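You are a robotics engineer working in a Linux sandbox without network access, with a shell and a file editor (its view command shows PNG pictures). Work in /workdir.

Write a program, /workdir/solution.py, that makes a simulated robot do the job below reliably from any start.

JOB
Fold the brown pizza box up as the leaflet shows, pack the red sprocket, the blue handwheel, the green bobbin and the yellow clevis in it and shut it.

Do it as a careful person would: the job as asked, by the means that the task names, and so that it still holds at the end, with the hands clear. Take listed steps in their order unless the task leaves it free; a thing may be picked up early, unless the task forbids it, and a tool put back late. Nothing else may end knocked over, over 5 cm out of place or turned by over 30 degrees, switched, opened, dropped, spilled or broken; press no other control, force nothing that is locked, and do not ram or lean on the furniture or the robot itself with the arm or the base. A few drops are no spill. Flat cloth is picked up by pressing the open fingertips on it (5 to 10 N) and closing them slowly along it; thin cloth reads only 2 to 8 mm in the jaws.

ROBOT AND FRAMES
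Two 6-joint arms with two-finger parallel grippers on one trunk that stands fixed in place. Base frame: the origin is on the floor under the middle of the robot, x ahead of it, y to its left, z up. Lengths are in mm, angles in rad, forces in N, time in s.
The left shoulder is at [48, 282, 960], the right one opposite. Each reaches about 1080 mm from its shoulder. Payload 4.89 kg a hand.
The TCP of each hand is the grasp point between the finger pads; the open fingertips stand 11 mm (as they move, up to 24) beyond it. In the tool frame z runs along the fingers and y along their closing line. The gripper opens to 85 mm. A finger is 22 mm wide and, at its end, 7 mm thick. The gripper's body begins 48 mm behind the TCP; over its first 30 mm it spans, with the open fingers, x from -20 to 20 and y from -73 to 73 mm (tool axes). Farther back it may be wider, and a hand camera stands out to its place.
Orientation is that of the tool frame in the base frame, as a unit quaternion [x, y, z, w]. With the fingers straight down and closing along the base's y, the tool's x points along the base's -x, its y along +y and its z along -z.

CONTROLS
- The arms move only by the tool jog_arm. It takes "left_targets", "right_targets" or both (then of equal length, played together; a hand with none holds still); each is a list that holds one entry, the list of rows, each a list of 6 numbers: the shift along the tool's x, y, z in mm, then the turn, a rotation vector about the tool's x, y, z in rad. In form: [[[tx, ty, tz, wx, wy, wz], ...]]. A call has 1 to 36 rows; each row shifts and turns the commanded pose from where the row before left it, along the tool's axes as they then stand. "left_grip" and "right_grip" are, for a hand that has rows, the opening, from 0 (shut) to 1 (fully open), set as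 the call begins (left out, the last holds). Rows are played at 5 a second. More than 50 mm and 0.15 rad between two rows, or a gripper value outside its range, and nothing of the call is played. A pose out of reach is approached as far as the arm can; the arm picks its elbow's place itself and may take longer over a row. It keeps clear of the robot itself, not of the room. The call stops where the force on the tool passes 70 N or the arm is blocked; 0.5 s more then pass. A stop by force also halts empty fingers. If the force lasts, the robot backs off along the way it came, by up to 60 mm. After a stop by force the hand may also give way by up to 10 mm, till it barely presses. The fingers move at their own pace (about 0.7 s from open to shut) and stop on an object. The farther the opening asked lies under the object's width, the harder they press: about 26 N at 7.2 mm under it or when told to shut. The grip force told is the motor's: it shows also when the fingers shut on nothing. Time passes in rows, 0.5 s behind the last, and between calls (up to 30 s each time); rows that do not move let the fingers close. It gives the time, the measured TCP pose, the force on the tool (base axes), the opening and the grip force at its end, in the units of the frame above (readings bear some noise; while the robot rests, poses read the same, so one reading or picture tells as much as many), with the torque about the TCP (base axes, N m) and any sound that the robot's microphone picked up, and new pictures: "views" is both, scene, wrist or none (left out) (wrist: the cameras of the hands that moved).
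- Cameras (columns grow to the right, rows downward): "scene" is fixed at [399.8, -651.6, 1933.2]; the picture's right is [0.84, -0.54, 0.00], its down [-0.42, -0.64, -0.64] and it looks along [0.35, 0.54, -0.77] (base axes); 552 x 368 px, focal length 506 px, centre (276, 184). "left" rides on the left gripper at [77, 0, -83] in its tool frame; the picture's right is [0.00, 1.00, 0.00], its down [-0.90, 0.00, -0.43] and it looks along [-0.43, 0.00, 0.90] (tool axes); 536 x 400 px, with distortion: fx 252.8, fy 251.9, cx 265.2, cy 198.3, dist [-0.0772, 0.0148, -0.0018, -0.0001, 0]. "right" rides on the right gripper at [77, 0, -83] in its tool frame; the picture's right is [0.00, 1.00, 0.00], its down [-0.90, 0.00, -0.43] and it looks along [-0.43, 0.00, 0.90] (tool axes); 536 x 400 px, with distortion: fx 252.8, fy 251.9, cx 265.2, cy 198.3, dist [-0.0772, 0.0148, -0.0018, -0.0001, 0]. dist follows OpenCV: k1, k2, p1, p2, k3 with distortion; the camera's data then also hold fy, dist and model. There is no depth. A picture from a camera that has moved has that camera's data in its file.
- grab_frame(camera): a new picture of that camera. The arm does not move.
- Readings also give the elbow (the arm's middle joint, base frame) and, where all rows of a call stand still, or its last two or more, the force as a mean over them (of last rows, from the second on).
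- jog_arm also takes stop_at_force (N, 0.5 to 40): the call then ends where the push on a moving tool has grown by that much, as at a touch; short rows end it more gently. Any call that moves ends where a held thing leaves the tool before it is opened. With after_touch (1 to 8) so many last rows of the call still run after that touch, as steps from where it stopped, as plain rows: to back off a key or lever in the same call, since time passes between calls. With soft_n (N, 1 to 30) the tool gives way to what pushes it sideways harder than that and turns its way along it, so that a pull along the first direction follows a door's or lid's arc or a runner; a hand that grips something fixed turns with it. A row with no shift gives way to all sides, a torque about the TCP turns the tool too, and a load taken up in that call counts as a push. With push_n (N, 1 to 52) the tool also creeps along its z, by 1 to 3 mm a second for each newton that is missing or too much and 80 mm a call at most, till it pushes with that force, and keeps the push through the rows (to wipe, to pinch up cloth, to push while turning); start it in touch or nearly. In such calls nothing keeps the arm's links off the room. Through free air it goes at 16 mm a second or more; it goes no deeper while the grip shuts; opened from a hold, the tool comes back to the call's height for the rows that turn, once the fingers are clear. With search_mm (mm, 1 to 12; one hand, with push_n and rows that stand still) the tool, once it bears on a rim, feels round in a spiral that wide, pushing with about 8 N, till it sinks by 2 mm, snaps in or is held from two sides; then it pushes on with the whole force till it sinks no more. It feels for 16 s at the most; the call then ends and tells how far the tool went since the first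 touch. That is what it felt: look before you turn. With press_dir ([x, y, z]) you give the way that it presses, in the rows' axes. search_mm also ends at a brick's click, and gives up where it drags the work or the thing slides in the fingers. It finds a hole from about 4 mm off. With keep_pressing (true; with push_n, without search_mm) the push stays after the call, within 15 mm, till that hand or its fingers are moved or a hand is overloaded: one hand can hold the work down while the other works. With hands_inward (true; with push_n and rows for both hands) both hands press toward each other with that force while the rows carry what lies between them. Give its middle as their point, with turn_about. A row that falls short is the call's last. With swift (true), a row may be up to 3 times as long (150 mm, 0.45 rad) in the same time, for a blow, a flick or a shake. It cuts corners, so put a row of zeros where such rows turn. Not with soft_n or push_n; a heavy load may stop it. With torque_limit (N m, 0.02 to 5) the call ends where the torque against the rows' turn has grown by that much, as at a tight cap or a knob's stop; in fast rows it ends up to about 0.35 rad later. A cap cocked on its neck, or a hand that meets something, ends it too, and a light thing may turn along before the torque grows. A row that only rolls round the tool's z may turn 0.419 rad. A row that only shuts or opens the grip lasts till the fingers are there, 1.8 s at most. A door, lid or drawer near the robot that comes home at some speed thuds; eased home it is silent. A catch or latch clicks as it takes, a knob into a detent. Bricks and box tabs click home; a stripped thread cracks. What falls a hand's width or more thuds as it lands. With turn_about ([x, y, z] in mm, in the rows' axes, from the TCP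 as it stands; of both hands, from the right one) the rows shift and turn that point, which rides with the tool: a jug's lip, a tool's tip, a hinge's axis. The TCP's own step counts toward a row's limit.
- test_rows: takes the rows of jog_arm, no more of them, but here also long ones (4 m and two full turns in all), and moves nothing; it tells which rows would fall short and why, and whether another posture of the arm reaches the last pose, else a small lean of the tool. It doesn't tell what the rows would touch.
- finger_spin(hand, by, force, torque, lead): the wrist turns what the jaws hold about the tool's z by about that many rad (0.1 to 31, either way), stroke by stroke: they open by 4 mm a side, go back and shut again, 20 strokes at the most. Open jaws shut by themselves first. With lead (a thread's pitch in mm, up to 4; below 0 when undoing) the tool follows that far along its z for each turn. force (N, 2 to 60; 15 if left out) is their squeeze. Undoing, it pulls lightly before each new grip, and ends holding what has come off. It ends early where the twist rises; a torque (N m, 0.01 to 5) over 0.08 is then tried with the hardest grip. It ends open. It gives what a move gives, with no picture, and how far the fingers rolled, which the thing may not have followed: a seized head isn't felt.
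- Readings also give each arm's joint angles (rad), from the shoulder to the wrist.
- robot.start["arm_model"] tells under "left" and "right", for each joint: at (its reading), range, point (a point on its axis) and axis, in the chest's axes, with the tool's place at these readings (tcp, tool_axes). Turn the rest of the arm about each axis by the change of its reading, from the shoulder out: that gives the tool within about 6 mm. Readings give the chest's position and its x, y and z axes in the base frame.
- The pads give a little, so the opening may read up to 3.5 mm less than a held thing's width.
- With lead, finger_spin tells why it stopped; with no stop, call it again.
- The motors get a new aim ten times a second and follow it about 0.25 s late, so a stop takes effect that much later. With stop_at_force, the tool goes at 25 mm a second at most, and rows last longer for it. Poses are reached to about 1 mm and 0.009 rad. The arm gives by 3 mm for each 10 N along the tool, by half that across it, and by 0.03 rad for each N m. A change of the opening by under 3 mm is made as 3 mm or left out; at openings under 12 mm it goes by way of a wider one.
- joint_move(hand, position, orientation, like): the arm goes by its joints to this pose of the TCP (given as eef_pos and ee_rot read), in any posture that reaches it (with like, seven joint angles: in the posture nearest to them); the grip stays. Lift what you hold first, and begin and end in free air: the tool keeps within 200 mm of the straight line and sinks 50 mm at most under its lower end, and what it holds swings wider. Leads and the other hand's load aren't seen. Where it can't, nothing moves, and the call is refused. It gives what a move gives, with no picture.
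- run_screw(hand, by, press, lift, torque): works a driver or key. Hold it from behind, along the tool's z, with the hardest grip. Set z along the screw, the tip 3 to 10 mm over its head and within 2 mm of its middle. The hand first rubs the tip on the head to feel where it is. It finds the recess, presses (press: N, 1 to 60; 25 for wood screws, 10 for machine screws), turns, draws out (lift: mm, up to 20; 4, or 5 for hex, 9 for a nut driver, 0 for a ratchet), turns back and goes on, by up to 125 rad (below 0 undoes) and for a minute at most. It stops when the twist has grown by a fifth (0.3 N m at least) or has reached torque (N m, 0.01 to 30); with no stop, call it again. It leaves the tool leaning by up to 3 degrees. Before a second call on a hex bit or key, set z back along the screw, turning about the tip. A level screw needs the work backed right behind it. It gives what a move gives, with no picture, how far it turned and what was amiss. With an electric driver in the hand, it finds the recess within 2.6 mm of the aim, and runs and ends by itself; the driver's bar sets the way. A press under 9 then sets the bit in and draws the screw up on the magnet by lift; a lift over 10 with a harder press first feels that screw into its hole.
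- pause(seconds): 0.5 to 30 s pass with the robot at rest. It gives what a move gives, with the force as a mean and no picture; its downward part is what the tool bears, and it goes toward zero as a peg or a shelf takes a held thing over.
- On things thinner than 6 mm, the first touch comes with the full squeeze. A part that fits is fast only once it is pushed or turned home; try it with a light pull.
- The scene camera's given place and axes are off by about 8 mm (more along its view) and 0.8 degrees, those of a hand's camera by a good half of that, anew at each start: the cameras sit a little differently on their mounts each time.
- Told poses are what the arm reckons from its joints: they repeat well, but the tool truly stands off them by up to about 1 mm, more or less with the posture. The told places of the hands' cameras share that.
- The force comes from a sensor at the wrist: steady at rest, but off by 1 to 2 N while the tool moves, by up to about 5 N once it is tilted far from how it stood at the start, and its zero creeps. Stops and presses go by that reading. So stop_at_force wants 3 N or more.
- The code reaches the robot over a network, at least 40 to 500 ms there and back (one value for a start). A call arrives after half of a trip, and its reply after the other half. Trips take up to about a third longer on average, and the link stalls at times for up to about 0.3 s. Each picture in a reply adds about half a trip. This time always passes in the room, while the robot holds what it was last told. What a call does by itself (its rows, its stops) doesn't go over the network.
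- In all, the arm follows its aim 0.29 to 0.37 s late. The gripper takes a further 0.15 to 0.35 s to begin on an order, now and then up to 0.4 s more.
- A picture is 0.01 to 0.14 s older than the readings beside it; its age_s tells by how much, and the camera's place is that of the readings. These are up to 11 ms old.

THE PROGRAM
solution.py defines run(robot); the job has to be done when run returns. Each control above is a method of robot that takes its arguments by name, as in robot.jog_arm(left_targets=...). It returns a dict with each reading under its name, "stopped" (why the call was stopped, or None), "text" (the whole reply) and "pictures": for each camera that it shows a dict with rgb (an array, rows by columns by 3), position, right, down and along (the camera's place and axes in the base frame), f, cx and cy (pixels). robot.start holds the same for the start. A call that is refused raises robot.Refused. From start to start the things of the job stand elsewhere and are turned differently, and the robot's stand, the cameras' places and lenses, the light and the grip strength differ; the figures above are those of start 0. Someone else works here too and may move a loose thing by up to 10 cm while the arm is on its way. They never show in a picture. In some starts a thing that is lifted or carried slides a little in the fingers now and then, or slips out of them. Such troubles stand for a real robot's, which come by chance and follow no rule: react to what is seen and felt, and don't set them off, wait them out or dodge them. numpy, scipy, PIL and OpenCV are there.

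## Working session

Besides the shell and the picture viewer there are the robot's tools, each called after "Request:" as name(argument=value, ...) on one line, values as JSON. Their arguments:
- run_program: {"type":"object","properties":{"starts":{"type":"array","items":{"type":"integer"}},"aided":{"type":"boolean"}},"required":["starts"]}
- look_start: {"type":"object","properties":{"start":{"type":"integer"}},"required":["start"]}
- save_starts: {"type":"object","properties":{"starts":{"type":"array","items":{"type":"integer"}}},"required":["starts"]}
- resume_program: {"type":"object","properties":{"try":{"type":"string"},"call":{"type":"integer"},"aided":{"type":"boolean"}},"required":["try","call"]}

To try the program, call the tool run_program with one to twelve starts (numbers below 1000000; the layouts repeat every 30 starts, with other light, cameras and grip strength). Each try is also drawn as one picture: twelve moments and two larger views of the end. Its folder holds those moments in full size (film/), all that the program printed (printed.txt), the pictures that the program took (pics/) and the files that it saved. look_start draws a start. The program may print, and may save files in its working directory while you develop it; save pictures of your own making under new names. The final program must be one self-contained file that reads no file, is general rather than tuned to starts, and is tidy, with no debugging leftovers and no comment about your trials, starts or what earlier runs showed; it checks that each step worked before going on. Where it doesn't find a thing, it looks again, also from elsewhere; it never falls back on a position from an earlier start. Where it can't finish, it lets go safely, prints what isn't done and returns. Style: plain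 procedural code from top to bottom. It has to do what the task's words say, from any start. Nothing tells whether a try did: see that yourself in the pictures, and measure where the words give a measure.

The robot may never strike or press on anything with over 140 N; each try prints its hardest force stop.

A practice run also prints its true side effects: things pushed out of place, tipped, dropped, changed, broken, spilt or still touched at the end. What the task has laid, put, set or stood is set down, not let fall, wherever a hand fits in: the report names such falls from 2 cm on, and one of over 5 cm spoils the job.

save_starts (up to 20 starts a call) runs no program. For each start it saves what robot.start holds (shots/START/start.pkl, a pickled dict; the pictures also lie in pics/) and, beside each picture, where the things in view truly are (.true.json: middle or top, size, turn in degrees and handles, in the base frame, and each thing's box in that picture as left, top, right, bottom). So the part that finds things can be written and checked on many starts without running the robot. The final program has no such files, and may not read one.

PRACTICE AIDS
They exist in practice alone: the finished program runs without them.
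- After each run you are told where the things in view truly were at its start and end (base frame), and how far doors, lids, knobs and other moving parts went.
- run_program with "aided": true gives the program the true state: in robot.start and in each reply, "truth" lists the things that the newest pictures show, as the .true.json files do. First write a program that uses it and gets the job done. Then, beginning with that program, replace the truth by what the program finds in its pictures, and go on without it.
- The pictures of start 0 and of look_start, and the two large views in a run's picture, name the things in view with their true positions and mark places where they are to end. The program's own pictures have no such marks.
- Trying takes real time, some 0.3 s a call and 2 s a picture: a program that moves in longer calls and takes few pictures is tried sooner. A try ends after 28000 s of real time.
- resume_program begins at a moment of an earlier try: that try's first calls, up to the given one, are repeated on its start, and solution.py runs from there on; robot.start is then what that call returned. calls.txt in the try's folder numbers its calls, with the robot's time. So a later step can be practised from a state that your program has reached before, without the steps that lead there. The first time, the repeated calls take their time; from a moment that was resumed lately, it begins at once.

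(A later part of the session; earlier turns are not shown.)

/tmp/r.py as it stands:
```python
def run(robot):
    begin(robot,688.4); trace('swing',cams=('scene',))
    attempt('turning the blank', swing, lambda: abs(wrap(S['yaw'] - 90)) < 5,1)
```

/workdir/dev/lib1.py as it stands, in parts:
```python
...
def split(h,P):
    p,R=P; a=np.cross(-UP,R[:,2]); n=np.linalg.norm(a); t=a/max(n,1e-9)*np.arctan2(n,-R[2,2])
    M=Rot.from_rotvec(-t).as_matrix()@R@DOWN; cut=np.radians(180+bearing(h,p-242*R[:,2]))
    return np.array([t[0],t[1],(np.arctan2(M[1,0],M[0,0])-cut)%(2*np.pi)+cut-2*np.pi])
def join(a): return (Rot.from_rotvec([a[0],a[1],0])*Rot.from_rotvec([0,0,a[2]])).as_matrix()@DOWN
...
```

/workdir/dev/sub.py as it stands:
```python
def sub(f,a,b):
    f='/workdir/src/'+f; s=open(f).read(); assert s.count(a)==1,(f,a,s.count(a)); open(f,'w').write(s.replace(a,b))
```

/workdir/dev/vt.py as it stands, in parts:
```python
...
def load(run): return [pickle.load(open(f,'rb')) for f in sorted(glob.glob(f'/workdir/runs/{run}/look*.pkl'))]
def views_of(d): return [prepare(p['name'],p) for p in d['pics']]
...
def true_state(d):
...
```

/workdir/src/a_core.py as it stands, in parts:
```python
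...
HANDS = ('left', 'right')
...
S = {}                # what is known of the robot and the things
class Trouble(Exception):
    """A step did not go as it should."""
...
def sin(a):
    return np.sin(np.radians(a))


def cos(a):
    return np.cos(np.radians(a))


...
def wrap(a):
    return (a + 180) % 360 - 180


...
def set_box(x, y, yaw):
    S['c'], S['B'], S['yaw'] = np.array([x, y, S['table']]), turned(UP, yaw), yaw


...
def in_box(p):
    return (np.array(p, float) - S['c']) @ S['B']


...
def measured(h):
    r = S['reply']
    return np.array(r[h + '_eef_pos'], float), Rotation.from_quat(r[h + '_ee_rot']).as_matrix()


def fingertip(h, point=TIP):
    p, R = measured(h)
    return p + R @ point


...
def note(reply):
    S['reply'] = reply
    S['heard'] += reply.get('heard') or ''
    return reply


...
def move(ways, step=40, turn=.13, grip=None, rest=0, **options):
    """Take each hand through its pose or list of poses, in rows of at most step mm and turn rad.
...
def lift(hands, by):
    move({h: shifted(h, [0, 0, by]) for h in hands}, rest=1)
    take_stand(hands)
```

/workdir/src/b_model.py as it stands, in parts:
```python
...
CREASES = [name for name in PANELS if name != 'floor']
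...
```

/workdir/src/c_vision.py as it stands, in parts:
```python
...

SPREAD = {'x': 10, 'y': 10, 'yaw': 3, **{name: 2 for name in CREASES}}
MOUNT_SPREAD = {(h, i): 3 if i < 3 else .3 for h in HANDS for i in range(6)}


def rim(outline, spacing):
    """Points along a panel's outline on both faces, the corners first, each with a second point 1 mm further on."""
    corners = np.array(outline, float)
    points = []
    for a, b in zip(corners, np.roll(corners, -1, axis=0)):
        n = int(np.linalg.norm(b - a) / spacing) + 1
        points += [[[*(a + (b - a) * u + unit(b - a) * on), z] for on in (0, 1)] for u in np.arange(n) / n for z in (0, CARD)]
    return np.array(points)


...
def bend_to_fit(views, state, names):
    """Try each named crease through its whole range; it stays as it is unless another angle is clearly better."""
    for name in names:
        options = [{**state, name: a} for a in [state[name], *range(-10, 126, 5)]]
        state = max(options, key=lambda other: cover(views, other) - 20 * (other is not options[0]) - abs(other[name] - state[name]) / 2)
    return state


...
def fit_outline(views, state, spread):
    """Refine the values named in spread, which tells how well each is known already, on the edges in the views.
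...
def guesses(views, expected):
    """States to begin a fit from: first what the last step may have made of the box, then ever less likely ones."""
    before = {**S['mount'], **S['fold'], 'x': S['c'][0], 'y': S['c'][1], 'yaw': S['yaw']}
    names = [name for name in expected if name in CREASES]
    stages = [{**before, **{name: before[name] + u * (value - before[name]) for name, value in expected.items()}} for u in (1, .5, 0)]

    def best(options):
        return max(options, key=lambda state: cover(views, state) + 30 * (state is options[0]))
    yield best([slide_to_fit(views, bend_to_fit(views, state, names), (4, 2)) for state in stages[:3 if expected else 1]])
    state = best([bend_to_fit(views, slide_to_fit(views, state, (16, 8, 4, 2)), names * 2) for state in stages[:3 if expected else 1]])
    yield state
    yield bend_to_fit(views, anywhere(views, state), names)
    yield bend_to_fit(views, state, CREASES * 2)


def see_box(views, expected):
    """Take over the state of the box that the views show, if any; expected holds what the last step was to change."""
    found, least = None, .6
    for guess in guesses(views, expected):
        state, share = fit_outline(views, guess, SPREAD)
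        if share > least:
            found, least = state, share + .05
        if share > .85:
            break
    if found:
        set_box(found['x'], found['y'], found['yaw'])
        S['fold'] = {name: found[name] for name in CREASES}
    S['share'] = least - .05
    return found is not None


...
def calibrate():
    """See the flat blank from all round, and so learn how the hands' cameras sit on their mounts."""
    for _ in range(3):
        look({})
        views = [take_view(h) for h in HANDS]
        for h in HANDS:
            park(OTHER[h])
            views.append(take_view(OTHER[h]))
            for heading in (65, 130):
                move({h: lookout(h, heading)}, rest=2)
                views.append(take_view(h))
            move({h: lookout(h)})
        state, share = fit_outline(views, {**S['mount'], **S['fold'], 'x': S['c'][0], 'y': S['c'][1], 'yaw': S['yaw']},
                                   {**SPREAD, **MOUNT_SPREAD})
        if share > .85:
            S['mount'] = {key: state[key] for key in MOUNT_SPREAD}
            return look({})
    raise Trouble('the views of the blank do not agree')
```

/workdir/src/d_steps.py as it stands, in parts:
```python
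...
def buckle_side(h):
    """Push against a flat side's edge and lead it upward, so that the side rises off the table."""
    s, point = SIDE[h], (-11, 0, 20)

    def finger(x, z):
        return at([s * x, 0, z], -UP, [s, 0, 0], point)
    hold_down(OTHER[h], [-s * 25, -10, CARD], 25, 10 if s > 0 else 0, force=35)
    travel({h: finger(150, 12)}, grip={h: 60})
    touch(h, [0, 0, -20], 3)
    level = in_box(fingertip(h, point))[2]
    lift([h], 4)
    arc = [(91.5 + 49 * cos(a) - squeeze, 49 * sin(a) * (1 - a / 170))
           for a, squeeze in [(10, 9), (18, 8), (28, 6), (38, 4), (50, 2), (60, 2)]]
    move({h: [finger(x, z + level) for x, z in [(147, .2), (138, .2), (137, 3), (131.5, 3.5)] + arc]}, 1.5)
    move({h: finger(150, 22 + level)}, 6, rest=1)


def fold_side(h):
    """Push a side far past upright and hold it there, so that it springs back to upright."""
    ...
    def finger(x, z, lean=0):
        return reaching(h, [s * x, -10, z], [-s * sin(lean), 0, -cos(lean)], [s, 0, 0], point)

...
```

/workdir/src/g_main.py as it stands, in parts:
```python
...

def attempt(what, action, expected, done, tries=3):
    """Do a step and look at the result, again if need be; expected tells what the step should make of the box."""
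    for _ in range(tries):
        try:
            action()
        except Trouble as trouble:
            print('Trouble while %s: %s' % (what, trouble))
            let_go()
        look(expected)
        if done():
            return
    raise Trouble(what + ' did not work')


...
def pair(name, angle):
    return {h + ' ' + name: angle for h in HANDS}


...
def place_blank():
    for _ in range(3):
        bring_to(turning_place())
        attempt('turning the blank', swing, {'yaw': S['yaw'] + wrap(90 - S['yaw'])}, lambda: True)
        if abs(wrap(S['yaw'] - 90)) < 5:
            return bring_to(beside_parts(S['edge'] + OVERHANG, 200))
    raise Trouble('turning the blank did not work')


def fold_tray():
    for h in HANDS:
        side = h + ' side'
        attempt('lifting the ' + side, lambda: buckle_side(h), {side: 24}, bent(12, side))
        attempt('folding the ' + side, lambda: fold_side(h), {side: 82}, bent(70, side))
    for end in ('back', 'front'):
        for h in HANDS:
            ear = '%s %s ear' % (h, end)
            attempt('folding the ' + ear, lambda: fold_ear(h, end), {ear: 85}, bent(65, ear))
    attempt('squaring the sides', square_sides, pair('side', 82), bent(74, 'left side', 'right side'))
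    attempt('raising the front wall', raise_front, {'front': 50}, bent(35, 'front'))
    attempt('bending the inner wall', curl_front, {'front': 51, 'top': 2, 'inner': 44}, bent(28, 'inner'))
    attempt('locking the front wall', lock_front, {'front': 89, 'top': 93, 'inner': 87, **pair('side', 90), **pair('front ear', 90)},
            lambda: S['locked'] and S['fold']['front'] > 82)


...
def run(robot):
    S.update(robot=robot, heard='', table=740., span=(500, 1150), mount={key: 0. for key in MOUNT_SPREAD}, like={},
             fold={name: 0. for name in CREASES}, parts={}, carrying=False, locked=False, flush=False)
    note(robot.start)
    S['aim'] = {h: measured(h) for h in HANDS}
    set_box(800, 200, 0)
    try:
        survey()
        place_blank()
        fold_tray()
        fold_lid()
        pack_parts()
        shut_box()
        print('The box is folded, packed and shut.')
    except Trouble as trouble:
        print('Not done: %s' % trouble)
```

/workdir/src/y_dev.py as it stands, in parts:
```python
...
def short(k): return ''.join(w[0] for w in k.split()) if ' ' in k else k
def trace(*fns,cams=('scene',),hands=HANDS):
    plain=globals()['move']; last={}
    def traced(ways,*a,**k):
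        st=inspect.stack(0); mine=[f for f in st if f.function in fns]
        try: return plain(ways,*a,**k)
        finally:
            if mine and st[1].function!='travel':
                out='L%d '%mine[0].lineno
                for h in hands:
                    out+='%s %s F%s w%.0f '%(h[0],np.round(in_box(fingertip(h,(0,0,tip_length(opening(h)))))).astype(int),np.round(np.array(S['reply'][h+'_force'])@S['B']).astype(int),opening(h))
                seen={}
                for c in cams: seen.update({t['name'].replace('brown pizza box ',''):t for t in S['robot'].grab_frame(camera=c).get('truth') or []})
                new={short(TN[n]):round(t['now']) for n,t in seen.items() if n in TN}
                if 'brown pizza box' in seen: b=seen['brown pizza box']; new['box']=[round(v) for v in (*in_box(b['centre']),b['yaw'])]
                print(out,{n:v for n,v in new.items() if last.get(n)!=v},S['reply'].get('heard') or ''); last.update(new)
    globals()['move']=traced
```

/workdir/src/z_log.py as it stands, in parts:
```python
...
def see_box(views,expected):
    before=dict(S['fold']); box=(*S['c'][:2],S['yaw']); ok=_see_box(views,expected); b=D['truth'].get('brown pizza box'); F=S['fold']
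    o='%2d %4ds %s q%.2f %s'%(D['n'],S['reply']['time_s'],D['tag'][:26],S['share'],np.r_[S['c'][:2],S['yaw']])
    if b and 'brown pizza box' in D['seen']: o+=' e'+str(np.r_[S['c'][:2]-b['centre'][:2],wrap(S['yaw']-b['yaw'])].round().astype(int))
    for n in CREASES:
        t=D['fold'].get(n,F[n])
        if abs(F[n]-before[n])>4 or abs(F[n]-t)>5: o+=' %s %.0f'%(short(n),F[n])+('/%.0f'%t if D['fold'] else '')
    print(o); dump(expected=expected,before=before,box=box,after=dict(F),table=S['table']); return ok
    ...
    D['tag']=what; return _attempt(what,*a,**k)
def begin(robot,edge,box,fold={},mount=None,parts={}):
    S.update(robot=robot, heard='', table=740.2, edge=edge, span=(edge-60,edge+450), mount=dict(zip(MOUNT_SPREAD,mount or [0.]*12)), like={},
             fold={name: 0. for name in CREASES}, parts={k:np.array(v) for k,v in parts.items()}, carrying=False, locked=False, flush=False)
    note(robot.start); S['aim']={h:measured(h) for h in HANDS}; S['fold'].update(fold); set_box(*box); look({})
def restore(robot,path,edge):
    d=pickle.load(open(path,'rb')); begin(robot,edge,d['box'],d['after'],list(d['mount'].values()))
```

View /tmp/a.png

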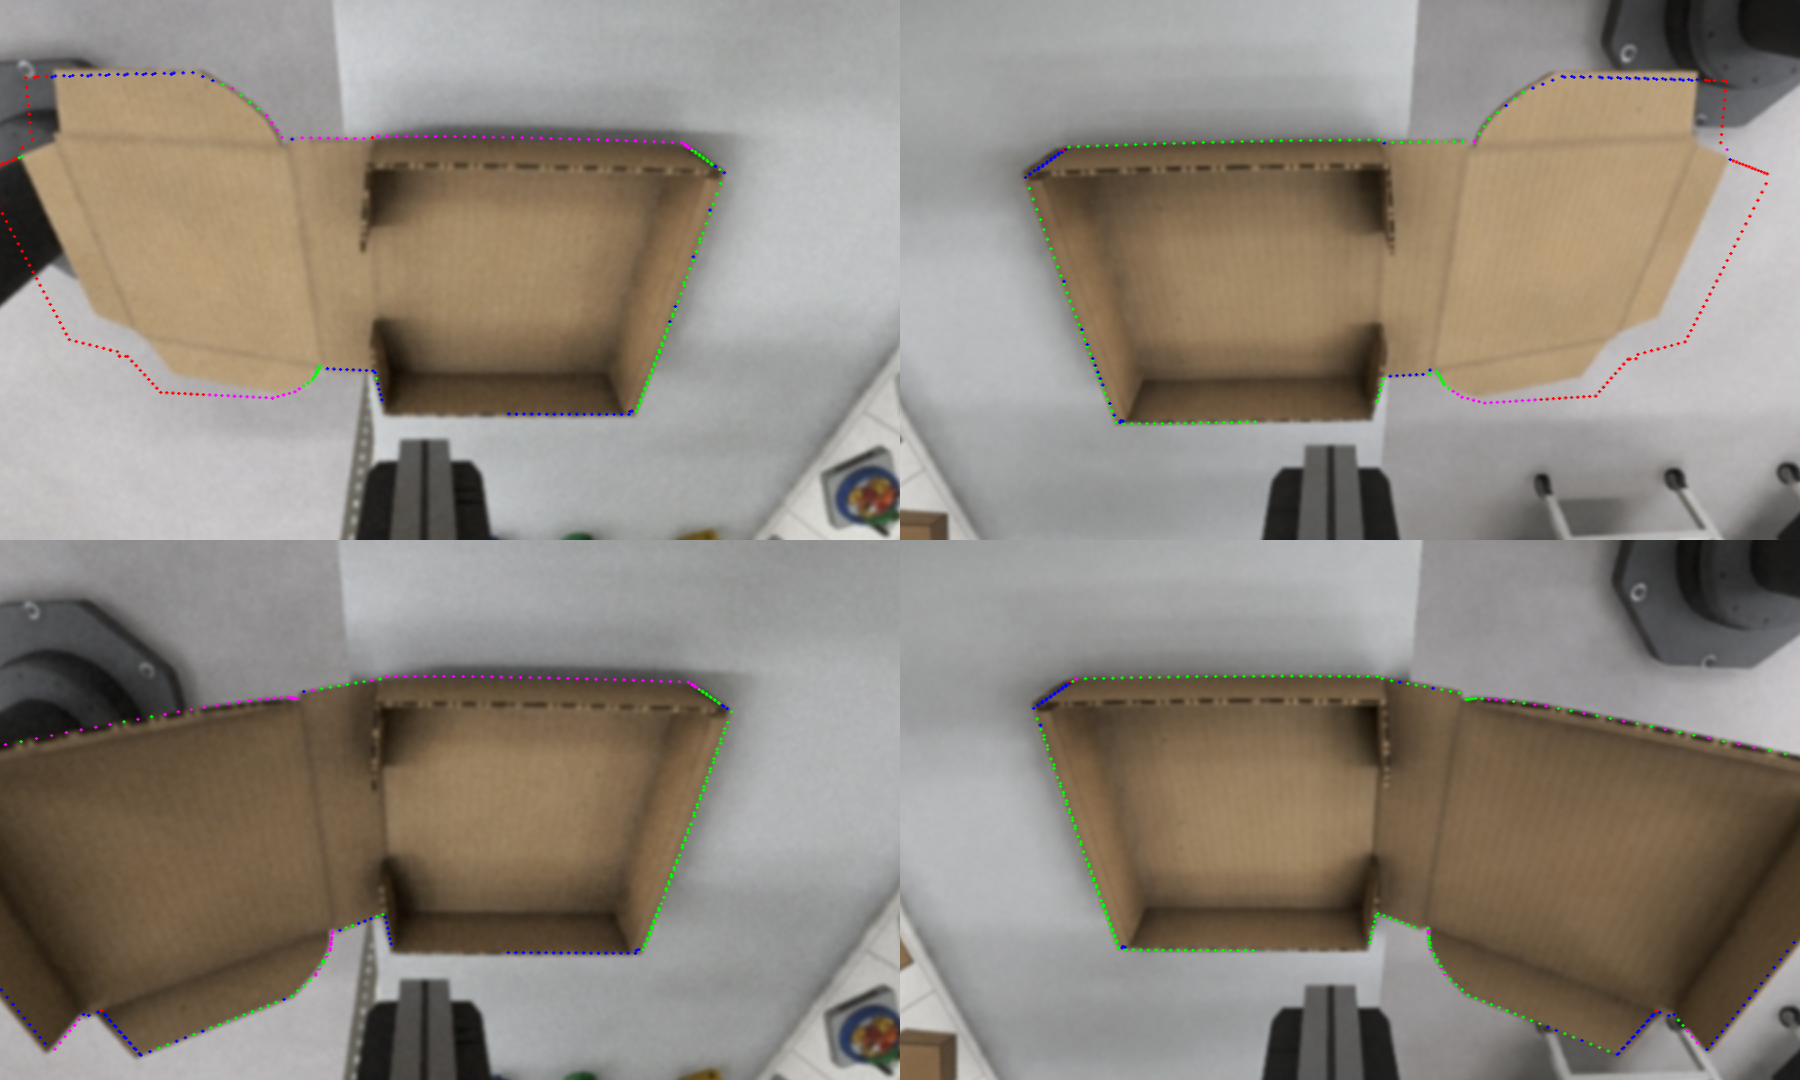

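```bash
cd /workdir; python3 - <<'P'
import sys; sys.path.insert(0,'dev')
from sub import sub
sub('c_vision.py',"""SPREAD = {'x': 10, 'y': 10, 'yaw': 3, **{name: 2 for name in CREASES}}
""","""PLACE_SPREAD = {'x': 10, 'y': 10, 'yaw': 3}
""")
sub('c_vision.py',"""    yield bend_to_fit(views, state, CREASES * 2)""","""    yield bend_to_fit(views, state, [name for name in CREASES if name in S['spread']] * 2)""")
sub('c_vision.py',"""    found, least = None, .6
    for guess in guesses(views, expected):
        state, share = fit_outline(views, guess, SPREAD)""","""    found, least = None, .6
    for guess in guesses(views, expected):
        state, share = fit_outline(views, guess, {**S['spread'], **{name: 3 for name in expected if name in CREASES}})""")
sub('c_vision.py',"""        state, share = fit_outline(views, {**S['mount'], **S['fold'], 'x': S['c'][0], 'y': S['c'][1], 'yaw': S['yaw']},
                                   {**SPREAD, **MOUNT_SPREAD})
        if share > .85:
            S['mount'] = {key: state[key] for key in MOUNT_SPREAD}
""","""        state, share = fit_outline(views, known_state(), S['spread'])
        if share > .85:
            S['mount'] = {key: state[key] for key in MOUNT_SPREAD}
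            S['spread'] = {**PLACE_SPREAD, **{name: .7 for name in CREASES}}
""")
sub('c_vision.py',"""    before = {**S['mount'], **S['fold'], 'x': S['c'][0], 'y': S['c'][1], 'yaw': S['yaw']}
    names = [""","""    before, names = known_state(), [""")
sub('c_vision.py',"""def rim(outline""","""def known_state():
    return {**S['mount'], **S['fold'], 'x': S['c'][0], 'y': S['c'][1], 'yaw': S['yaw']}


def rim(outline""")
sub('g_main.py',"""    attempt('locking the front wall', lock_front, {'front': 89, 'top': 93, 'inner': 87, **pair('side', 90), **pair('front ear', 90)},
            lambda: S['locked'] and S['fold']['front'] > 82)
""","""    tray = {'front': 89.3, 'top': 92, 'inner': 87, **pair('side', 89.5), **pair('front ear', 90)}
    attempt('locking the front wall', lock_front, tray, lambda: S['locked'] and S['fold']['front'] > 82)
    S['fold'].update(tray)
    S['spread'] = {name: spread for name, spread in S['spread'].items() if name not in tray}
""")
sub('g_main.py',"mount={key: 0. for key in MOUNT_SPREAD}, like={},","mount={key: 0. for key in MOUNT_SPREAD}, like={},\n             spread={**PLACE_SPREAD, **MOUNT_SPREAD},")
sub('z_log.py',"S['fold'].update(fold); set_box","S['fold'].update(fold); S['spread']={**PLACE_SPREAD,**{n:.7 for n in CREASES if S['fold']['front']<85 or n.split()[-1] in('back','lid','flap','wing') or 'back' in n}}; set_box")
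P
cat > /tmp/t10.py <<'P'
exec(open('/workdir/dev/vt.py').read())
def short(k): return ''.join(w[0] for w in k.split()) if ' ' in k else k
for run in sys.argv[1:]:
    L=[d for d in load(run) if 'expected' in d]; S.update(fold={n:0. for n in CREASES},mount={k:0. for k in MOUNT_SPREAD},spread={**PLACE_SPREAD,**MOUNT_SPREAD}); set_box(800,200,0); o=''
    for i,d in enumerate(L):
        V=views_of(d)
        if i==2:
            st,q=fit_outline(views_of(L[1])+V[2:-2],known_state(),S['spread']); S['mount']={k:st[k] for k in MOUNT_SPREAD}; S['spread']={**PLACE_SPREAD,**{n:.7 for n in CREASES}}
        b=dict(S['fold']); ok=see_box(V[-2:],d['expected']); t=true_state(d)
        if 'top' in d['expected'] and 'left side' in d['expected']:
            S['fold'].update(d['expected']); S['spread']={n:s for n,s in S['spread'].items() if n not in d['expected']}
        o+='%s q%.2f %s %s| '%(d['tag'].replace('the ','').replace('folding','f')[:14],S['share'],np.array([S['c'][0]-t['x'],S['c'][1]-t['y'],wrap(S['yaw']-t['yaw'])]),' '.join('%s %.0f/%.0f'%(short(n),S['fold'][n],t[n]) for n in CREASES if abs(S['fold'][n]-t[n])>4.5 and n!='lid'))
    print(run,o.replace('  ',' '))
P
python3 /tmp/t10.py 038_start23 038_start9
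```

```text
038_start23  q0.98 [-4.4 -0.5 0.1] | q0.98 [-2.2 -0.6 0.1] | q0.98 [-0.9 -0.5 -0. ] | sliding box q0.98 [-0.7 -0.7 -0. ] | turning blank q0.94 [-0.8 -0.8 -0.1] back -9/-2 flap -5/0| turning blank q0.97 [-0.8 -0.9 -0.1] back -8/-2| lifting left s q0.96 [-0.9 -1.  0. ] back -6/-2| f left side q0.98 [-0.9 -1.1 -0.1] | lifting right q0.98 [-0.9 -0.9 0.1] | f right side q0.99 [-0.8 -1. -0.2] | f left back ea q0.99 [-0.9 -0.9 -0. ] | f right back e q0.96 [-0.9 -1.6 -0.3] rs 77/72| f left front e q0.98 [-0.7 -0.9 -0. ] | f right front q0.99 [-0.5 -1.1 -0. ] | squaring sides q0.99 [-0.7 -0.7 -0. ] | raising front q0.93 [-0.7 -0.9 0. ] | bending inner q0.98 [-0.7 -0.7 0. ] | locking front q0.98 [-0.8 -1. -0.1] | raising back w q0.94 [-0.9 -0.9 -0. ] | f left wing q0.95 [-1. -0.9 0. ] | f right wing q0.97 [-1.4 -1.3 -0.2] | f flap q0.96 [-1.5 -0.9 -0.2] | packing red sp q0.98 [-1.3 -1.2 -0.2] | packing red sp q0.97 [-1.4 -0.6 -0.2] | packing blue h q0.97 [-1.3 -0.5 -0.2] | packing green q0.96 [-1.3 -0.8 -0.1] | packing yellow q0.97 [-1.2 -1. -0.2] | lowering lid q0.99 [-0.1 -0.8 -0. ] lbe 95/90| tucking flap i q0.99 [ 0.1 -1.3 0.1] lbe 95/90| pressing lid h q0.98 [-0.6 -1.  0. ] lbe 95/90| 
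038_start9  q0.99 [-3.6 0.5 0.2] | q0.98 [ 1. -2.1 0.3] | q0.98 [ 0.2 -0.8 -0.1] | sliding box q0.99 [ 0.4 -0.5 0. ] | sliding box q0.98 [-0.1 -0.9 -0. ] | sliding box q0.98 [-0.2 -1. -0.1] | turning blank q0.97 [ 0.5 -0.4 0. ] | turning blank q0.97 [ 0. -0.8 0.1] | sliding box q0.97 [-0. -1.1 -0.1] | sliding box q0.97 [-0.4 -1.  0.1] | sliding box q0.97 [-0.3 -1.1 -0. ] | lifting left s q0.97 [-0.3 -0.8 -0.1] | f left side q0.98 [-0.2 -0.9 -0. ] | lifting right q0.98 [-0.3 -1. -0.1] | lifting right q0.98 [-0.3 -1.2 0.1] | f right side q0.99 [-0.1 -1.1 -0.1] | f left back ea q0.96 [-0.1 -0.4 0. ] ls 79/75| f right back e q0.96 [ 0. -1.2 -0.1] | f left front e q0.99 [-0.1 -0.9 -0. ] | f right front q0.99 [-0.1 -0.8 0. ] | squaring sides q0.99 [-0.1 -0.8 -0.1] | raising front q0.93 [ 0.4 -1. -0. ] | bending inner q0.98 [ 0. -1.3 -0.1] | locking front q0.98 [-0.2 -1.  0. ] | raising back w q0.97 [-0.9 -0.9 -0.1] | sliding box q0.96 [-0.7 -1.1 -0.1] | f left wing q0.98 [-0.4 -1.2 -0.1] | f right wing q0.99 [-0.3 -0.9 -0.2] | f flap q0.99 [-0.3 -0.9 -0.1] | packing red sp q0.98 [-0.3 -1. -0.1] | packing blue h q0.98 [-0.2 -1.2 -0.2] | packing green q0.98 [-0.2 -0.9 -0.2] | packing yellow q0.98 [-0.4 -1.1 -0.2] | lowering lid q0.99 [ 0.5 -1.2 0.1] | tucking flap i q0.99 [ 0.7 -0.9 0. ] | pressing lid h q0.98 [ 0. -0.9 0.1] | 
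```

```bash
cd /workdir; awk '$0~/ 2[6-9][0-9](\.[0-9])? s| 30[0-9](\.[0-9])? s/' runs/038_start9/calls.txt | cut -c1-230 | head -30; head -3 runs/038_start9/calls.txt | cut -c1-200; ls runs/038_start9
```

```text
114 261.7 s pause
115 265.2 s jog_arm
116 268.0 s jog_arm
117 269.6 s jog_arm
118 269.7 s grab_frame
119 270.1 s grab_frame
120 273.0 s jog_arm
121 274.8 s jog_arm
122 276.4 s jog_arm
123 280.4 s jog_arm
124 282.5 s jog_arm
125 283.6 s jog_arm
126 291.6 s jog_arm
127 293.3 s jog_arm
128 295.7 s jog_arm
129 298.4 s jog_arm
130 301.6 s jog_arm
131 301.9 s grab_frame
132 302.2 s grab_frame
133 305.3 s jog_arm
134 307.1 s jog_arm
135 308.7 s jog_arm
1 2.1 s jog_arm
2 4.8 s jog_arm
3 5.0 s grab_frame
calls.txt
film
film.png
look00.pkl
look01.pkl
look02.pkl
look03.pkl
look04.pkl
look05.pkl
look06.pkl
look07.pkl
look08.pkl
look09.pkl
look10.pkl
look11.pkl
look12.pkl
look13.pkl
look14.pkl
look15.pkl
look16.pkl
look17.pkl
look18.pkl
look19.pkl
look20.pkl
look21.pkl
look22.pkl
look23.pkl
look24.pkl
look25.pkl
look26.pkl
look27.pkl
look28.pkl
look29.pkl
look30.pkl
look31.pkl
look32.pkl
look33.pkl
look34.pkl
look35.pkl
look36.pkl
look37.pkl
look38.pkl
look39.pkl
pics
printed.txt
solution.py
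```

```bash
cd /workdir; python3 - <<'P'
import sys; sys.path.insert(0,'dev')
from sub import sub
sub('g_main.py',"{'yaw': S['yaw'] + wrap(90 - S['yaw'])}","{'yaw': S['yaw'] + wrap(90 - S['yaw']), 'lid': -8}")
sub('c_vision.py',"*range(-10, 126, 5)","*range(-15, 126, 5)")
s=open('src/y_dev.py').read(); s="# ---- dev: tracing\nimport inspect\n"+s[s.index("def trace("):]; open('src/y_dev.py','w').write(s)
s=open('src/z_log.py').read()
s=s[:s.index("def begin(")]+'''def restore(robot,edge,box,fold,mount,table):
    S.update(robot=robot, heard='', table=table, edge=edge, span=(edge-60,edge+450), mount=dict(zip(MOUNT_SPREAD,mount)), like={}, fold=fold, parts={}, carrying=False, locked=False, flush=False)
    S['spread']={**PLACE_SPREAD,**{n:.7 for n in CREASES if fold['front']<82 or n.split()[-1] in('back','lid','flap','wing') or 'back' in n}}
    if fold['front']>=82: fold.update({'front': 89.3, 'top': 92, 'inner': 87, **pair('side', 89.5), **pair('front ear', 90)})
    note(robot.start); S['aim']={h:measured(h) for h in HANDS}; set_box(*box); S['in sight']=set()
'''
open('src/z_log.py','w').write(s)
P
cat > dev/res.py <<'P'
"""python dev/res.py RUN LOOK 'body' : build a solution that restores the state of that look and runs body"""
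import sys,pickle,json,subprocess,glob
run,k,body=sys.argv[1],int(sys.argv[2]),sys.argv[3]
d=pickle.load(open(f'/workdir/runs/{run}/look{k:02d}.pkl','rb')); E=json.load(open('/workdir/src/edges.json')); edge=E[str(int(run.split('start')[1])%30)]+5
line=[l for l in open(f'/workdir/runs/{run}/printed.txt') if l.startswith('%2d '%k)][0]; print(line.strip()[:150])
box=[float(v) for v in line.split('[')[1].split(']')[0].split()]
t=float(line.split()[1][:-1]); calls=[l.split() for l in open(f'/workdir/runs/{run}/calls.txt')]
print('call',[c[0] for c in calls if c[3]=='grab_frame' and t-1<float(c[1])<t+2.2])
parts={n:[*t['centre'][:2],t['yaw']*(n[0]=='y')] for n,t in d['truth'].items() if n.split()[0] in('red','blue','green','yellow')}
src=f"def run(robot):\n    restore(robot,{edge},{box},{ {n:round(float(v),1) for n,v in d['after'].items()} },{[round(float(v),3) for v in d['mount'].values()]},{float(d['table'])})\n    S['parts']={{n:np.array(v) for n,v in {parts}.items()}}\n    try:\n"+''.join('        '+l+'\n' for l in body.split('\n'))+"    except Trouble as t: print('Not done',t)\n"
open('/tmp/r.py','w').write(src); subprocess.run(['/workdir/src/mk.sh','z_log.py','y_dev.py','/tmp/r.py'])
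P
python3 dev/res.py 038_start9 12 "trace('buckle_side')
for i in range(2): buckle_side('right'); look({'right side':24})"
```

```text
12  269s folding the left side q0.98 [702.3 169.6  92.2] e[-1 -1  0] ls 79/82
call ['118', '119']
```

Request:
resume_program(try="038_start9", call=119, aided=true)

```text
start 9: the program ran to its end; ended at 337 s after 38 calls; force stops 0; side effects: none; picture: runs/039_start9/film.png
truly, at the start (base frame, mm): brown pizza box middle [832.0, 260.0, 741.0], turned 178.0 degrees; red sprocket middle [697.0, -174.0, 750.0], turned -147.0 degrees; brown pizza box inside top [832.0, 258.0, 743.0], turned 178.0 degrees; blue handwheel middle [869.0, -219.0, 751.0], turned 102.0 degrees; green bobbin middle [966.0, -133.0, 752.0], turned 170.0 degrees; yellow clevis middle [633.0, -141.0, 750.0], turned 84.0 degrees; brown pizza box right side middle [716.0, 264.0, 741.0], turned to 0.0 degrees (shut 90.0, open 0.0); brown pizza box right back ear middle [712.0, 143.0, 741.0], turned to 0.0 degrees (shut 90.0, open 0.0); brown pizza box right front ear middle [721.0, 386.0, 741.0], turned to -0.0 degrees (shut 90.0, open 0.0); brown pizza box back wall middle [828.0, 139.0, 741.0], turned to -0.0 degrees (shut 90.0, open 0.0); brown pizza box front wall middle [836.0, 381.0, 741.0], turned to -0.0 degrees (shut 90.0, open 0.0); brown pizza box wall top middle [837.0, 409.0, 741.0], turned to -0.0 degrees (shut 90.0, open 0.0); brown pizza box right lid wing middle [718.0, 23.0, 741.0], turned to 0.0 degrees (shut 90.0, open 0.0); brown pizza box inner wall middle [838.0, 436.0, 741.0], turned to 0.0 degrees (shut 90.0, open 0.0); brown pizza box left side middle [948.0, 256.0, 741.0], turned to 0.0 degrees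 (shut 90.0, open 0.0); brown pizza box lid middle [824.0, 23.0, 741.0], turned to 0.0 degrees (shut 90.0, open 0.0)
truly, at the end (base frame, mm): brown pizza box middle [705.0, 175.0, 742.0], turned 92.0 degrees; red sprocket middle [697.0, -174.0, 750.0], turned -147.0 degrees; brown pizza box inside top [703.0, 175.0, 743.0], turned 92.0 degrees; blue handwheel middle [869.0, -219.0, 751.0], turned 102.0 degrees; green bobbin middle [966.0, -133.0, 752.0], turned 170.0 degrees; yellow clevis middle [633.0, -141.0, 750.0], turned 84.0 degrees; brown pizza box right side middle [701.0, 270.0, 766.0], turned to 82.0 degrees (shut 90.0, open 0.0); brown pizza box right back ear middle [580.0, 265.0, 766.0], turned to -0.6 degrees (shut 90.0, open 0.0); brown pizza box left back ear middle [588.0, 57.0, 753.0], turned to 0.1 degrees (shut 90.0, open 0.0); brown pizza box left side middle [709.0, 62.0, 753.0], turned to 27.6 degrees (shut 90.0, open 0.0); brown pizza box back wall middle [583.0, 170.0, 741.0], turned to -1.3 degrees (shut 90.0, open 0.0); brown pizza box right front ear middle [823.0, 275.0, 766.0], turned to -0.6 degrees (shut 90.0, open 0.0); brown pizza box left front ear middle [831.0, 67.0, 753.0], turned to 0.1 degrees (shut 90.0, open 0.0); brown pizza box front wall middle [826.0, 180.0, 742.0], turned to 0.1 degrees (shut 90.0, open 0.0); brown pizza box left lid wing middle [470.0, 59.0, 726.0], turned to 0.9 degrees (shut 90.0, open 0.0); brown pizza box right lid wing middle [461.0, 272.0, 725.0], turned to 0.0 degrees (shut 90.0, open 0.0)
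truly, parts that move: brown pizza box right side turns from 90 (shut) to 0 (open) degrees: 0 at the start, 0 to 139.3 on the way, 82 at the end; brown pizza box right back ear turns from 90 (shut) to 0 (open) degrees: 0 at the start, -9.9 to 0.1 on the way, -0.6 at the end; brown pizza box right front ear turns from 90 (shut) to 0 (open) degrees: -0 at the start, -10 to 0.1 on the way, -0.6 at the end; brown pizza box back wall turns from 90 (shut) to 0 (open) degrees: -0 at the start, -1.5 to 2.3 on the way, -1.3 at the end; brown pizza box front wall turns from 90 (shut) to 0 (open) degrees: -0 at the start, -0 to 0.2 on the way, 0.1 at the end; brown pizza box wall top turns from 90 (shut) to 0 (open) degrees: -0 at the start, -0 to -0 on the way, 0 at the end; brown pizza box right lid wing turns from 90 (shut) to 0 (open) degrees: 0 at the start, 0 to 0 on the way, 0 at the end; brown pizza box inner wall turns from 90 (shut) to 0 (open) degrees: 0 at the start, 0 to 0 on the way, -0 at the end
L740 l [ 25 -11   8] F[-1 -1  2] w0 r [-80  63 244] F[0 0 1] w0  {'ls': 82, 'front': 0, 'lfe': -1, 'back': 0, 'lbe': -1, 'top': 0, 'rs': 0, 'inner': 0, 'rfe': 0, 'rbe': 0, 'box': [1, -1, 2, 92]} 
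L740 l [ 25 -10   7] F[-1  9 35] w0 r [-80  64 245] F[0 0 0] w0  {'box': [1, -1, 1, 92]} 
L742 l [ 25 -10   7] F[-1  9 35] w0 r [-161    0    0] F[0 0 1] w61  {'rw': 1} 
L744 l [ 25 -10   7] F[-1  9 35] w0 r [-161    0    4] F[ 0  0 -1] w61  {} 
L747 l [ 27 -12   7] F[ 5  7 34] w0 r [-125    0   27] F[0 0 0] w60  {'rs': 13, 'box': [4, -2, 1, 92]} 
L748 l [ 27 -12   7] F[ 5  7 35] w0 r [-161    0   22] F[1 0 0] w60  {} 
 0  302s  q0.98 [703.3 172.1  92.1] e[-1 -1  0] rs 17/13
    parts b 0.68 [ 1 -7] g 0.82 [ 5 -8]
L740 l [ 26 -10   8] F[-1  0  2] w0 r [-83  64 249] F[ 0 -1  0] w0  {'box': [1, -1, 2, 92]} 
L740 l [ 25 -10   7] F[-1 10 36] w0 r [-83  65 250] F[0 0 1] w0  {'box': [1, -1, 1, 92]} 
L742 l [ 25 -10   7] F[-2  9 36] w0 r [-161    0    0] F[0 0 2] w61  {} 
L744 l [ 25 -10   7] F[-2  9 36] w0 r [-161    0    4] F[ 0 -1  0] w61  {'box': [2, -1, 1, 92]} 
L747 l [ 27 -11   7] F[ 2  7 34] w0 r [-126    0   29] F[-7  0  4] w59  {'rs': 58, 'box': [3, -2, 1, 92]} 
L748 l [ 27 -11   7] F[ 2  7 35] w0 r [-160    0   22] F[0 0 0] w59  {'rs': 28} 
 1  335s  q0.98 [703.9 173.2  92.1] e[-1 -2  0] rs 31/28
    parts b 0.63 [ 2 -8] g 0.82 [ 5 -9]
```

```bash
cd /workdir; python3 - <<'P'
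import sys; sys.path.insert(0,'dev')
from sub import sub
sub('d_steps.py',"""    lift([h], 4)
    arc = [(91.5 + 49 * cos(a) - squeeze, 49 * sin(a) * (1 - a / 170))
           for a, squeeze in [(10, 9), (18, 8), (28, 6), (38, 4), (50, 2), (60, 2)]]
    move({h: [finger(x, z + level) for x, z in [(147, .2), (138, .2), (137, 3), (131.5, 3.5)] + arc]}, 1.5)
""","""    lift([h], 4)
    move({h: finger(147, level + .2)}, 2, rest=1)
    if not move({h: finger(130, level + .2)}, 1.5, stop_at_force=5):
        raise Trouble('the finger missed the edge of the side')
    edge = s * in_box(fingertip(h, point))[0]
    arc = [(49 * (1 - cos(a)) + squeeze, 49 * sin(a) * (1 - a / 170)) for a, squeeze in [(10, 9), (18, 8), (28, 6), (38, 4), (50, 2), (60, 2)]]
    move({h: [finger(edge - way, level + z) for way, z in [(4, .2), (5, 3), (8.5, 3.5)] + arc]}, 1.5)
""")
P
python3 dev/res.py 038_start9 12 "trace('buckle_side')
for i in range(1): buckle_side('right'); look({'right side':24})"
```

```text
12  269s folding the left side q0.98 [702.3 169.6  92.2] e[-1 -1  0] ls 79/82
call ['118', '119']
```

Request:
resume_program(try="038_start9", call=119, aided=true)

```text
start 9: the program ran to its end; ended at 306 s after 24 calls; force stops 0; side effects: none; picture: runs/040_start9/film.png
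truly, at the start (base frame, mm): brown pizza box middle [832.0, 260.0, 741.0], turned 178.0 degrees; red sprocket middle [697.0, -174.0, 750.0], turned -147.0 degrees; brown pizza box inside top [832.0, 258.0, 743.0], turned 178.0 degrees; blue handwheel middle [869.0, -219.0, 751.0], turned 102.0 degrees; green bobbin middle [966.0, -133.0, 752.0], turned 170.0 degrees; yellow clevis middle [633.0, -141.0, 750.0], turned 84.0 degrees; brown pizza box right side middle [716.0, 264.0, 741.0], turned to 0.0 degrees (shut 90.0, open 0.0); brown pizza box right back ear middle [712.0, 143.0, 741.0], turned to 0.0 degrees (shut 90.0, open 0.0); brown pizza box right front ear middle [721.0, 386.0, 741.0], turned to -0.0 degrees (shut 90.0, open 0.0); brown pizza box back wall middle [828.0, 139.0, 741.0], turned to -0.0 degrees (shut 90.0, open 0.0); brown pizza box front wall middle [836.0, 381.0, 741.0], turned to -0.0 degrees (shut 90.0, open 0.0); brown pizza box wall top middle [837.0, 409.0, 741.0], turned to -0.0 degrees (shut 90.0, open 0.0); brown pizza box right lid wing middle [718.0, 23.0, 741.0], turned to 0.0 degrees (shut 90.0, open 0.0); brown pizza box inner wall middle [838.0, 436.0, 741.0], turned to 0.0 degrees (shut 90.0, open 0.0); brown pizza box left side middle [948.0, 256.0, 741.0], turned to 0.0 degrees (shut 90.0, open 0.0); brown pizza box lid middle [824.0, 23.0, 741.0], turned to 0.0 degrees (shut 90.0, open 0.0)
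truly, at the end (base frame, mm): brown pizza box middle [704.0, 174.0, 742.0], turned 92.0 degrees; red sprocket middle [697.0, -174.0, 750.0], turned -147.0 degrees; brown pizza box inside top [702.0, 173.0, 743.0], turned 92.0 degrees; blue handwheel middle [869.0, -219.0, 751.0], turned 102.0 degrees; green bobbin middle [966.0, -133.0, 752.0], turned 170.0 degrees; yellow clevis middle [633.0, -141.0, 750.0], turned 84.0 degrees; brown pizza box right side middle [701.0, 268.0, 766.0], turned to 82.0 degrees (shut 90.0, open 0.0); brown pizza box right back ear middle [580.0, 264.0, 766.0], turned to -0.6 degrees (shut 90.0, open 0.0); brown pizza box left back ear middle [587.0, 55.0, 751.0], turned to 0.1 degrees (shut 90.0, open 0.0); brown pizza box left side middle [708.0, 59.0, 751.0], turned to 21.3 degrees (shut 90.0, open 0.0); brown pizza box back wall middle [583.0, 169.0, 741.0], turned to -1.3 degrees (shut 90.0, open 0.0); brown pizza box right front ear middle [823.0, 273.0, 766.0], turned to -0.6 degrees (shut 90.0, open 0.0); brown pizza box left front ear middle [831.0, 64.0, 751.0], turned to 0.1 degrees (shut 90.0, open 0.0); brown pizza box front wall middle [825.0, 178.0, 742.0], turned to 0.1 degrees (shut 90.0, open 0.0); brown pizza box left lid wing middle [469.0, 59.0, 726.0], turned to 0.9 degrees (shut 90.0, open 0.0); brown pizza box right lid wing middle [461.0, 271.0, 725.0], turned to 0.0 degrees (shut 90.0, open 0.0)
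truly, parts that move: brown pizza box right side turns from 90 (shut) to 0 (open) degrees: 0 at the start, 0 to 82.1 on the way, 82 at the end; brown pizza box right back ear turns from 90 (shut) to 0 (open) degrees: 0 at the start, -0.6 to 0 on the way, -0.6 at the end; brown pizza box right front ear turns from 90 (shut) to 0 (open) degrees: -0 at the start, -0.6 to -0 on the way, -0.6 at the end; brown pizza box back wall turns from 90 (shut) to 0 (open) degrees: -0 at the start, -1.3 to -0 on the way, -1.3 at the end; brown pizza box front wall turns from 90 (shut) to 0 (open) degrees: -0 at the start, -0 to 0.1 on the way, 0.1 at the end; brown pizza box wall top turns from 90 (shut) to 0 (open) degrees: -0 at the start, -0 to -0 on the way, 0 at the end; brown pizza box right lid wing turns from 90 (shut) to 0 (open) degrees: 0 at the start, 0 to 0 on the way, 0 at the end; brown pizza box inner wall turns from 90 (shut) to 0 (open) degrees: 0 at the start, 0 to 0 on the way, -0 at the end
L740 l [ 24 -10   8] F[-1 -1  2] w0 r [-80  63 244] F[0 0 1] w0  {'ls': 82, 'front': 0, 'lfe': -1, 'back': 0, 'lbe': -1, 'top': 0, 'rs': 0, 'inner': 0, 'rfe': 0, 'rbe': 0, 'box': [1, -1, 2, 92]} 
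L740 l [ 24 -10   7] F[-2 10 35] w0 r [-80  64 245] F[0 0 0] w0  {'box': [1, -1, 1, 92]} 
L742 l [ 24 -11   7] F[-2  8 35] w0 r [-161    0    0] F[1 0 1] w61  {'rw': 1} 
L744 l [ 24 -11   7] F[-2  9 35] w0 r [-161    0    4] F[ 0  0 -1] w61  {} 
L745 l [ 24 -11   7] F[-2  9 35] w0 r [-159   -1    0] F[0 0 0] w61  {} 
L746 l [ 24 -11   7] F[-2  8 35] w0 r [-150    0    0] F[-1  0  0] w61  {} 
L750 l [ 27 -12   7] F[ 5  5 33] w0 r [-131   -2   37] F[-24   3  17] w62  {'rs': 48, 'box': [4, -2, 1, 92]} 
L751 l [ 27 -12   7] F[ 5  6 34] w0 r [-161    0   22] F[1 0 0] w60  {'rs': 21} 
L751 l [ 27 -12   7] F[ 5  6 34] w0 r [-161    0   22] F[1 0 0] w60  {} 
 0  305s  q0.98 [703.6 172.2  91.9] e[ 0 -2  0] rs 24/21
    parts b 0.65 [ 1 -6] g 0.82 [ 4 -7]
```

```bash
cd /workdir; python3 - <<'P'
import pickle,cv2,numpy as np,glob
ims=[]
for r,ks in (('038_start0',(30,31,32,34)),('038_start11',(29,30,31,35))):
    row=[]
    for k in ks:
        d=pickle.load(open(f'runs/{r}/look{k:02d}.pkl','rb')); row.append(cv2.resize(d['pics'][-1 if k not in(32,) else 0]['rgb'][:,:,::-1],None,fx=.8,fy=.8))
        print(r,k,[(n[0],d['truth'][n]['centre'],d['truth'][n]['yaw'],d['truth'][n].get('tilt')) for n in ('yellow clevis','green bobbin')])
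    ims.append(np.hstack(row))
cv2.imwrite('/tmp/a.png',np.vstack(ims))
P
```

```text
038_start0 30 [('y', [814.0, -189.0, 750.0], 65.0, 0), ('g', [786.0, 136.0, 755.0], -96.0, 0)]
038_start0 31 [('y', [814.0, -189.0, 750.0], 65.0, 0), ('g', [786.0, 136.0, 755.0], -96.0, 0)]
038_start0 32 [('y', [792.0, -107.0, 750.0], 90.0, 0), ('g', [786.0, 136.0, 755.0], -96.0, 0)]
038_start0 34 [('y', [792.0, -107.0, 750.0], 90.0, 0), ('g', [786.0, 136.0, 755.0], -96.0, 0)]
038_start11 29 [('y', [869.0, -197.0, 750.0], -135.0, 0), ('g', [603.0, 72.0, 752.0], -54.0, 0)]
038_start11 30 [('y', [869.0, -197.0, 750.0], -135.0, 0), ('g', [603.0, 72.0, 752.0], -54.0, 0)]
038_start11 31 [('y', [869.0, -197.0, 750.0], -135.0, 0), ('g', [780.0, 196.0, 755.0], -46.0, 0)]
038_start11 35 [('y', [729.0, 192.0, 753.0], -77.0, 0), ('g', [788.0, 199.0, 755.0], -45.0, 0)]
```

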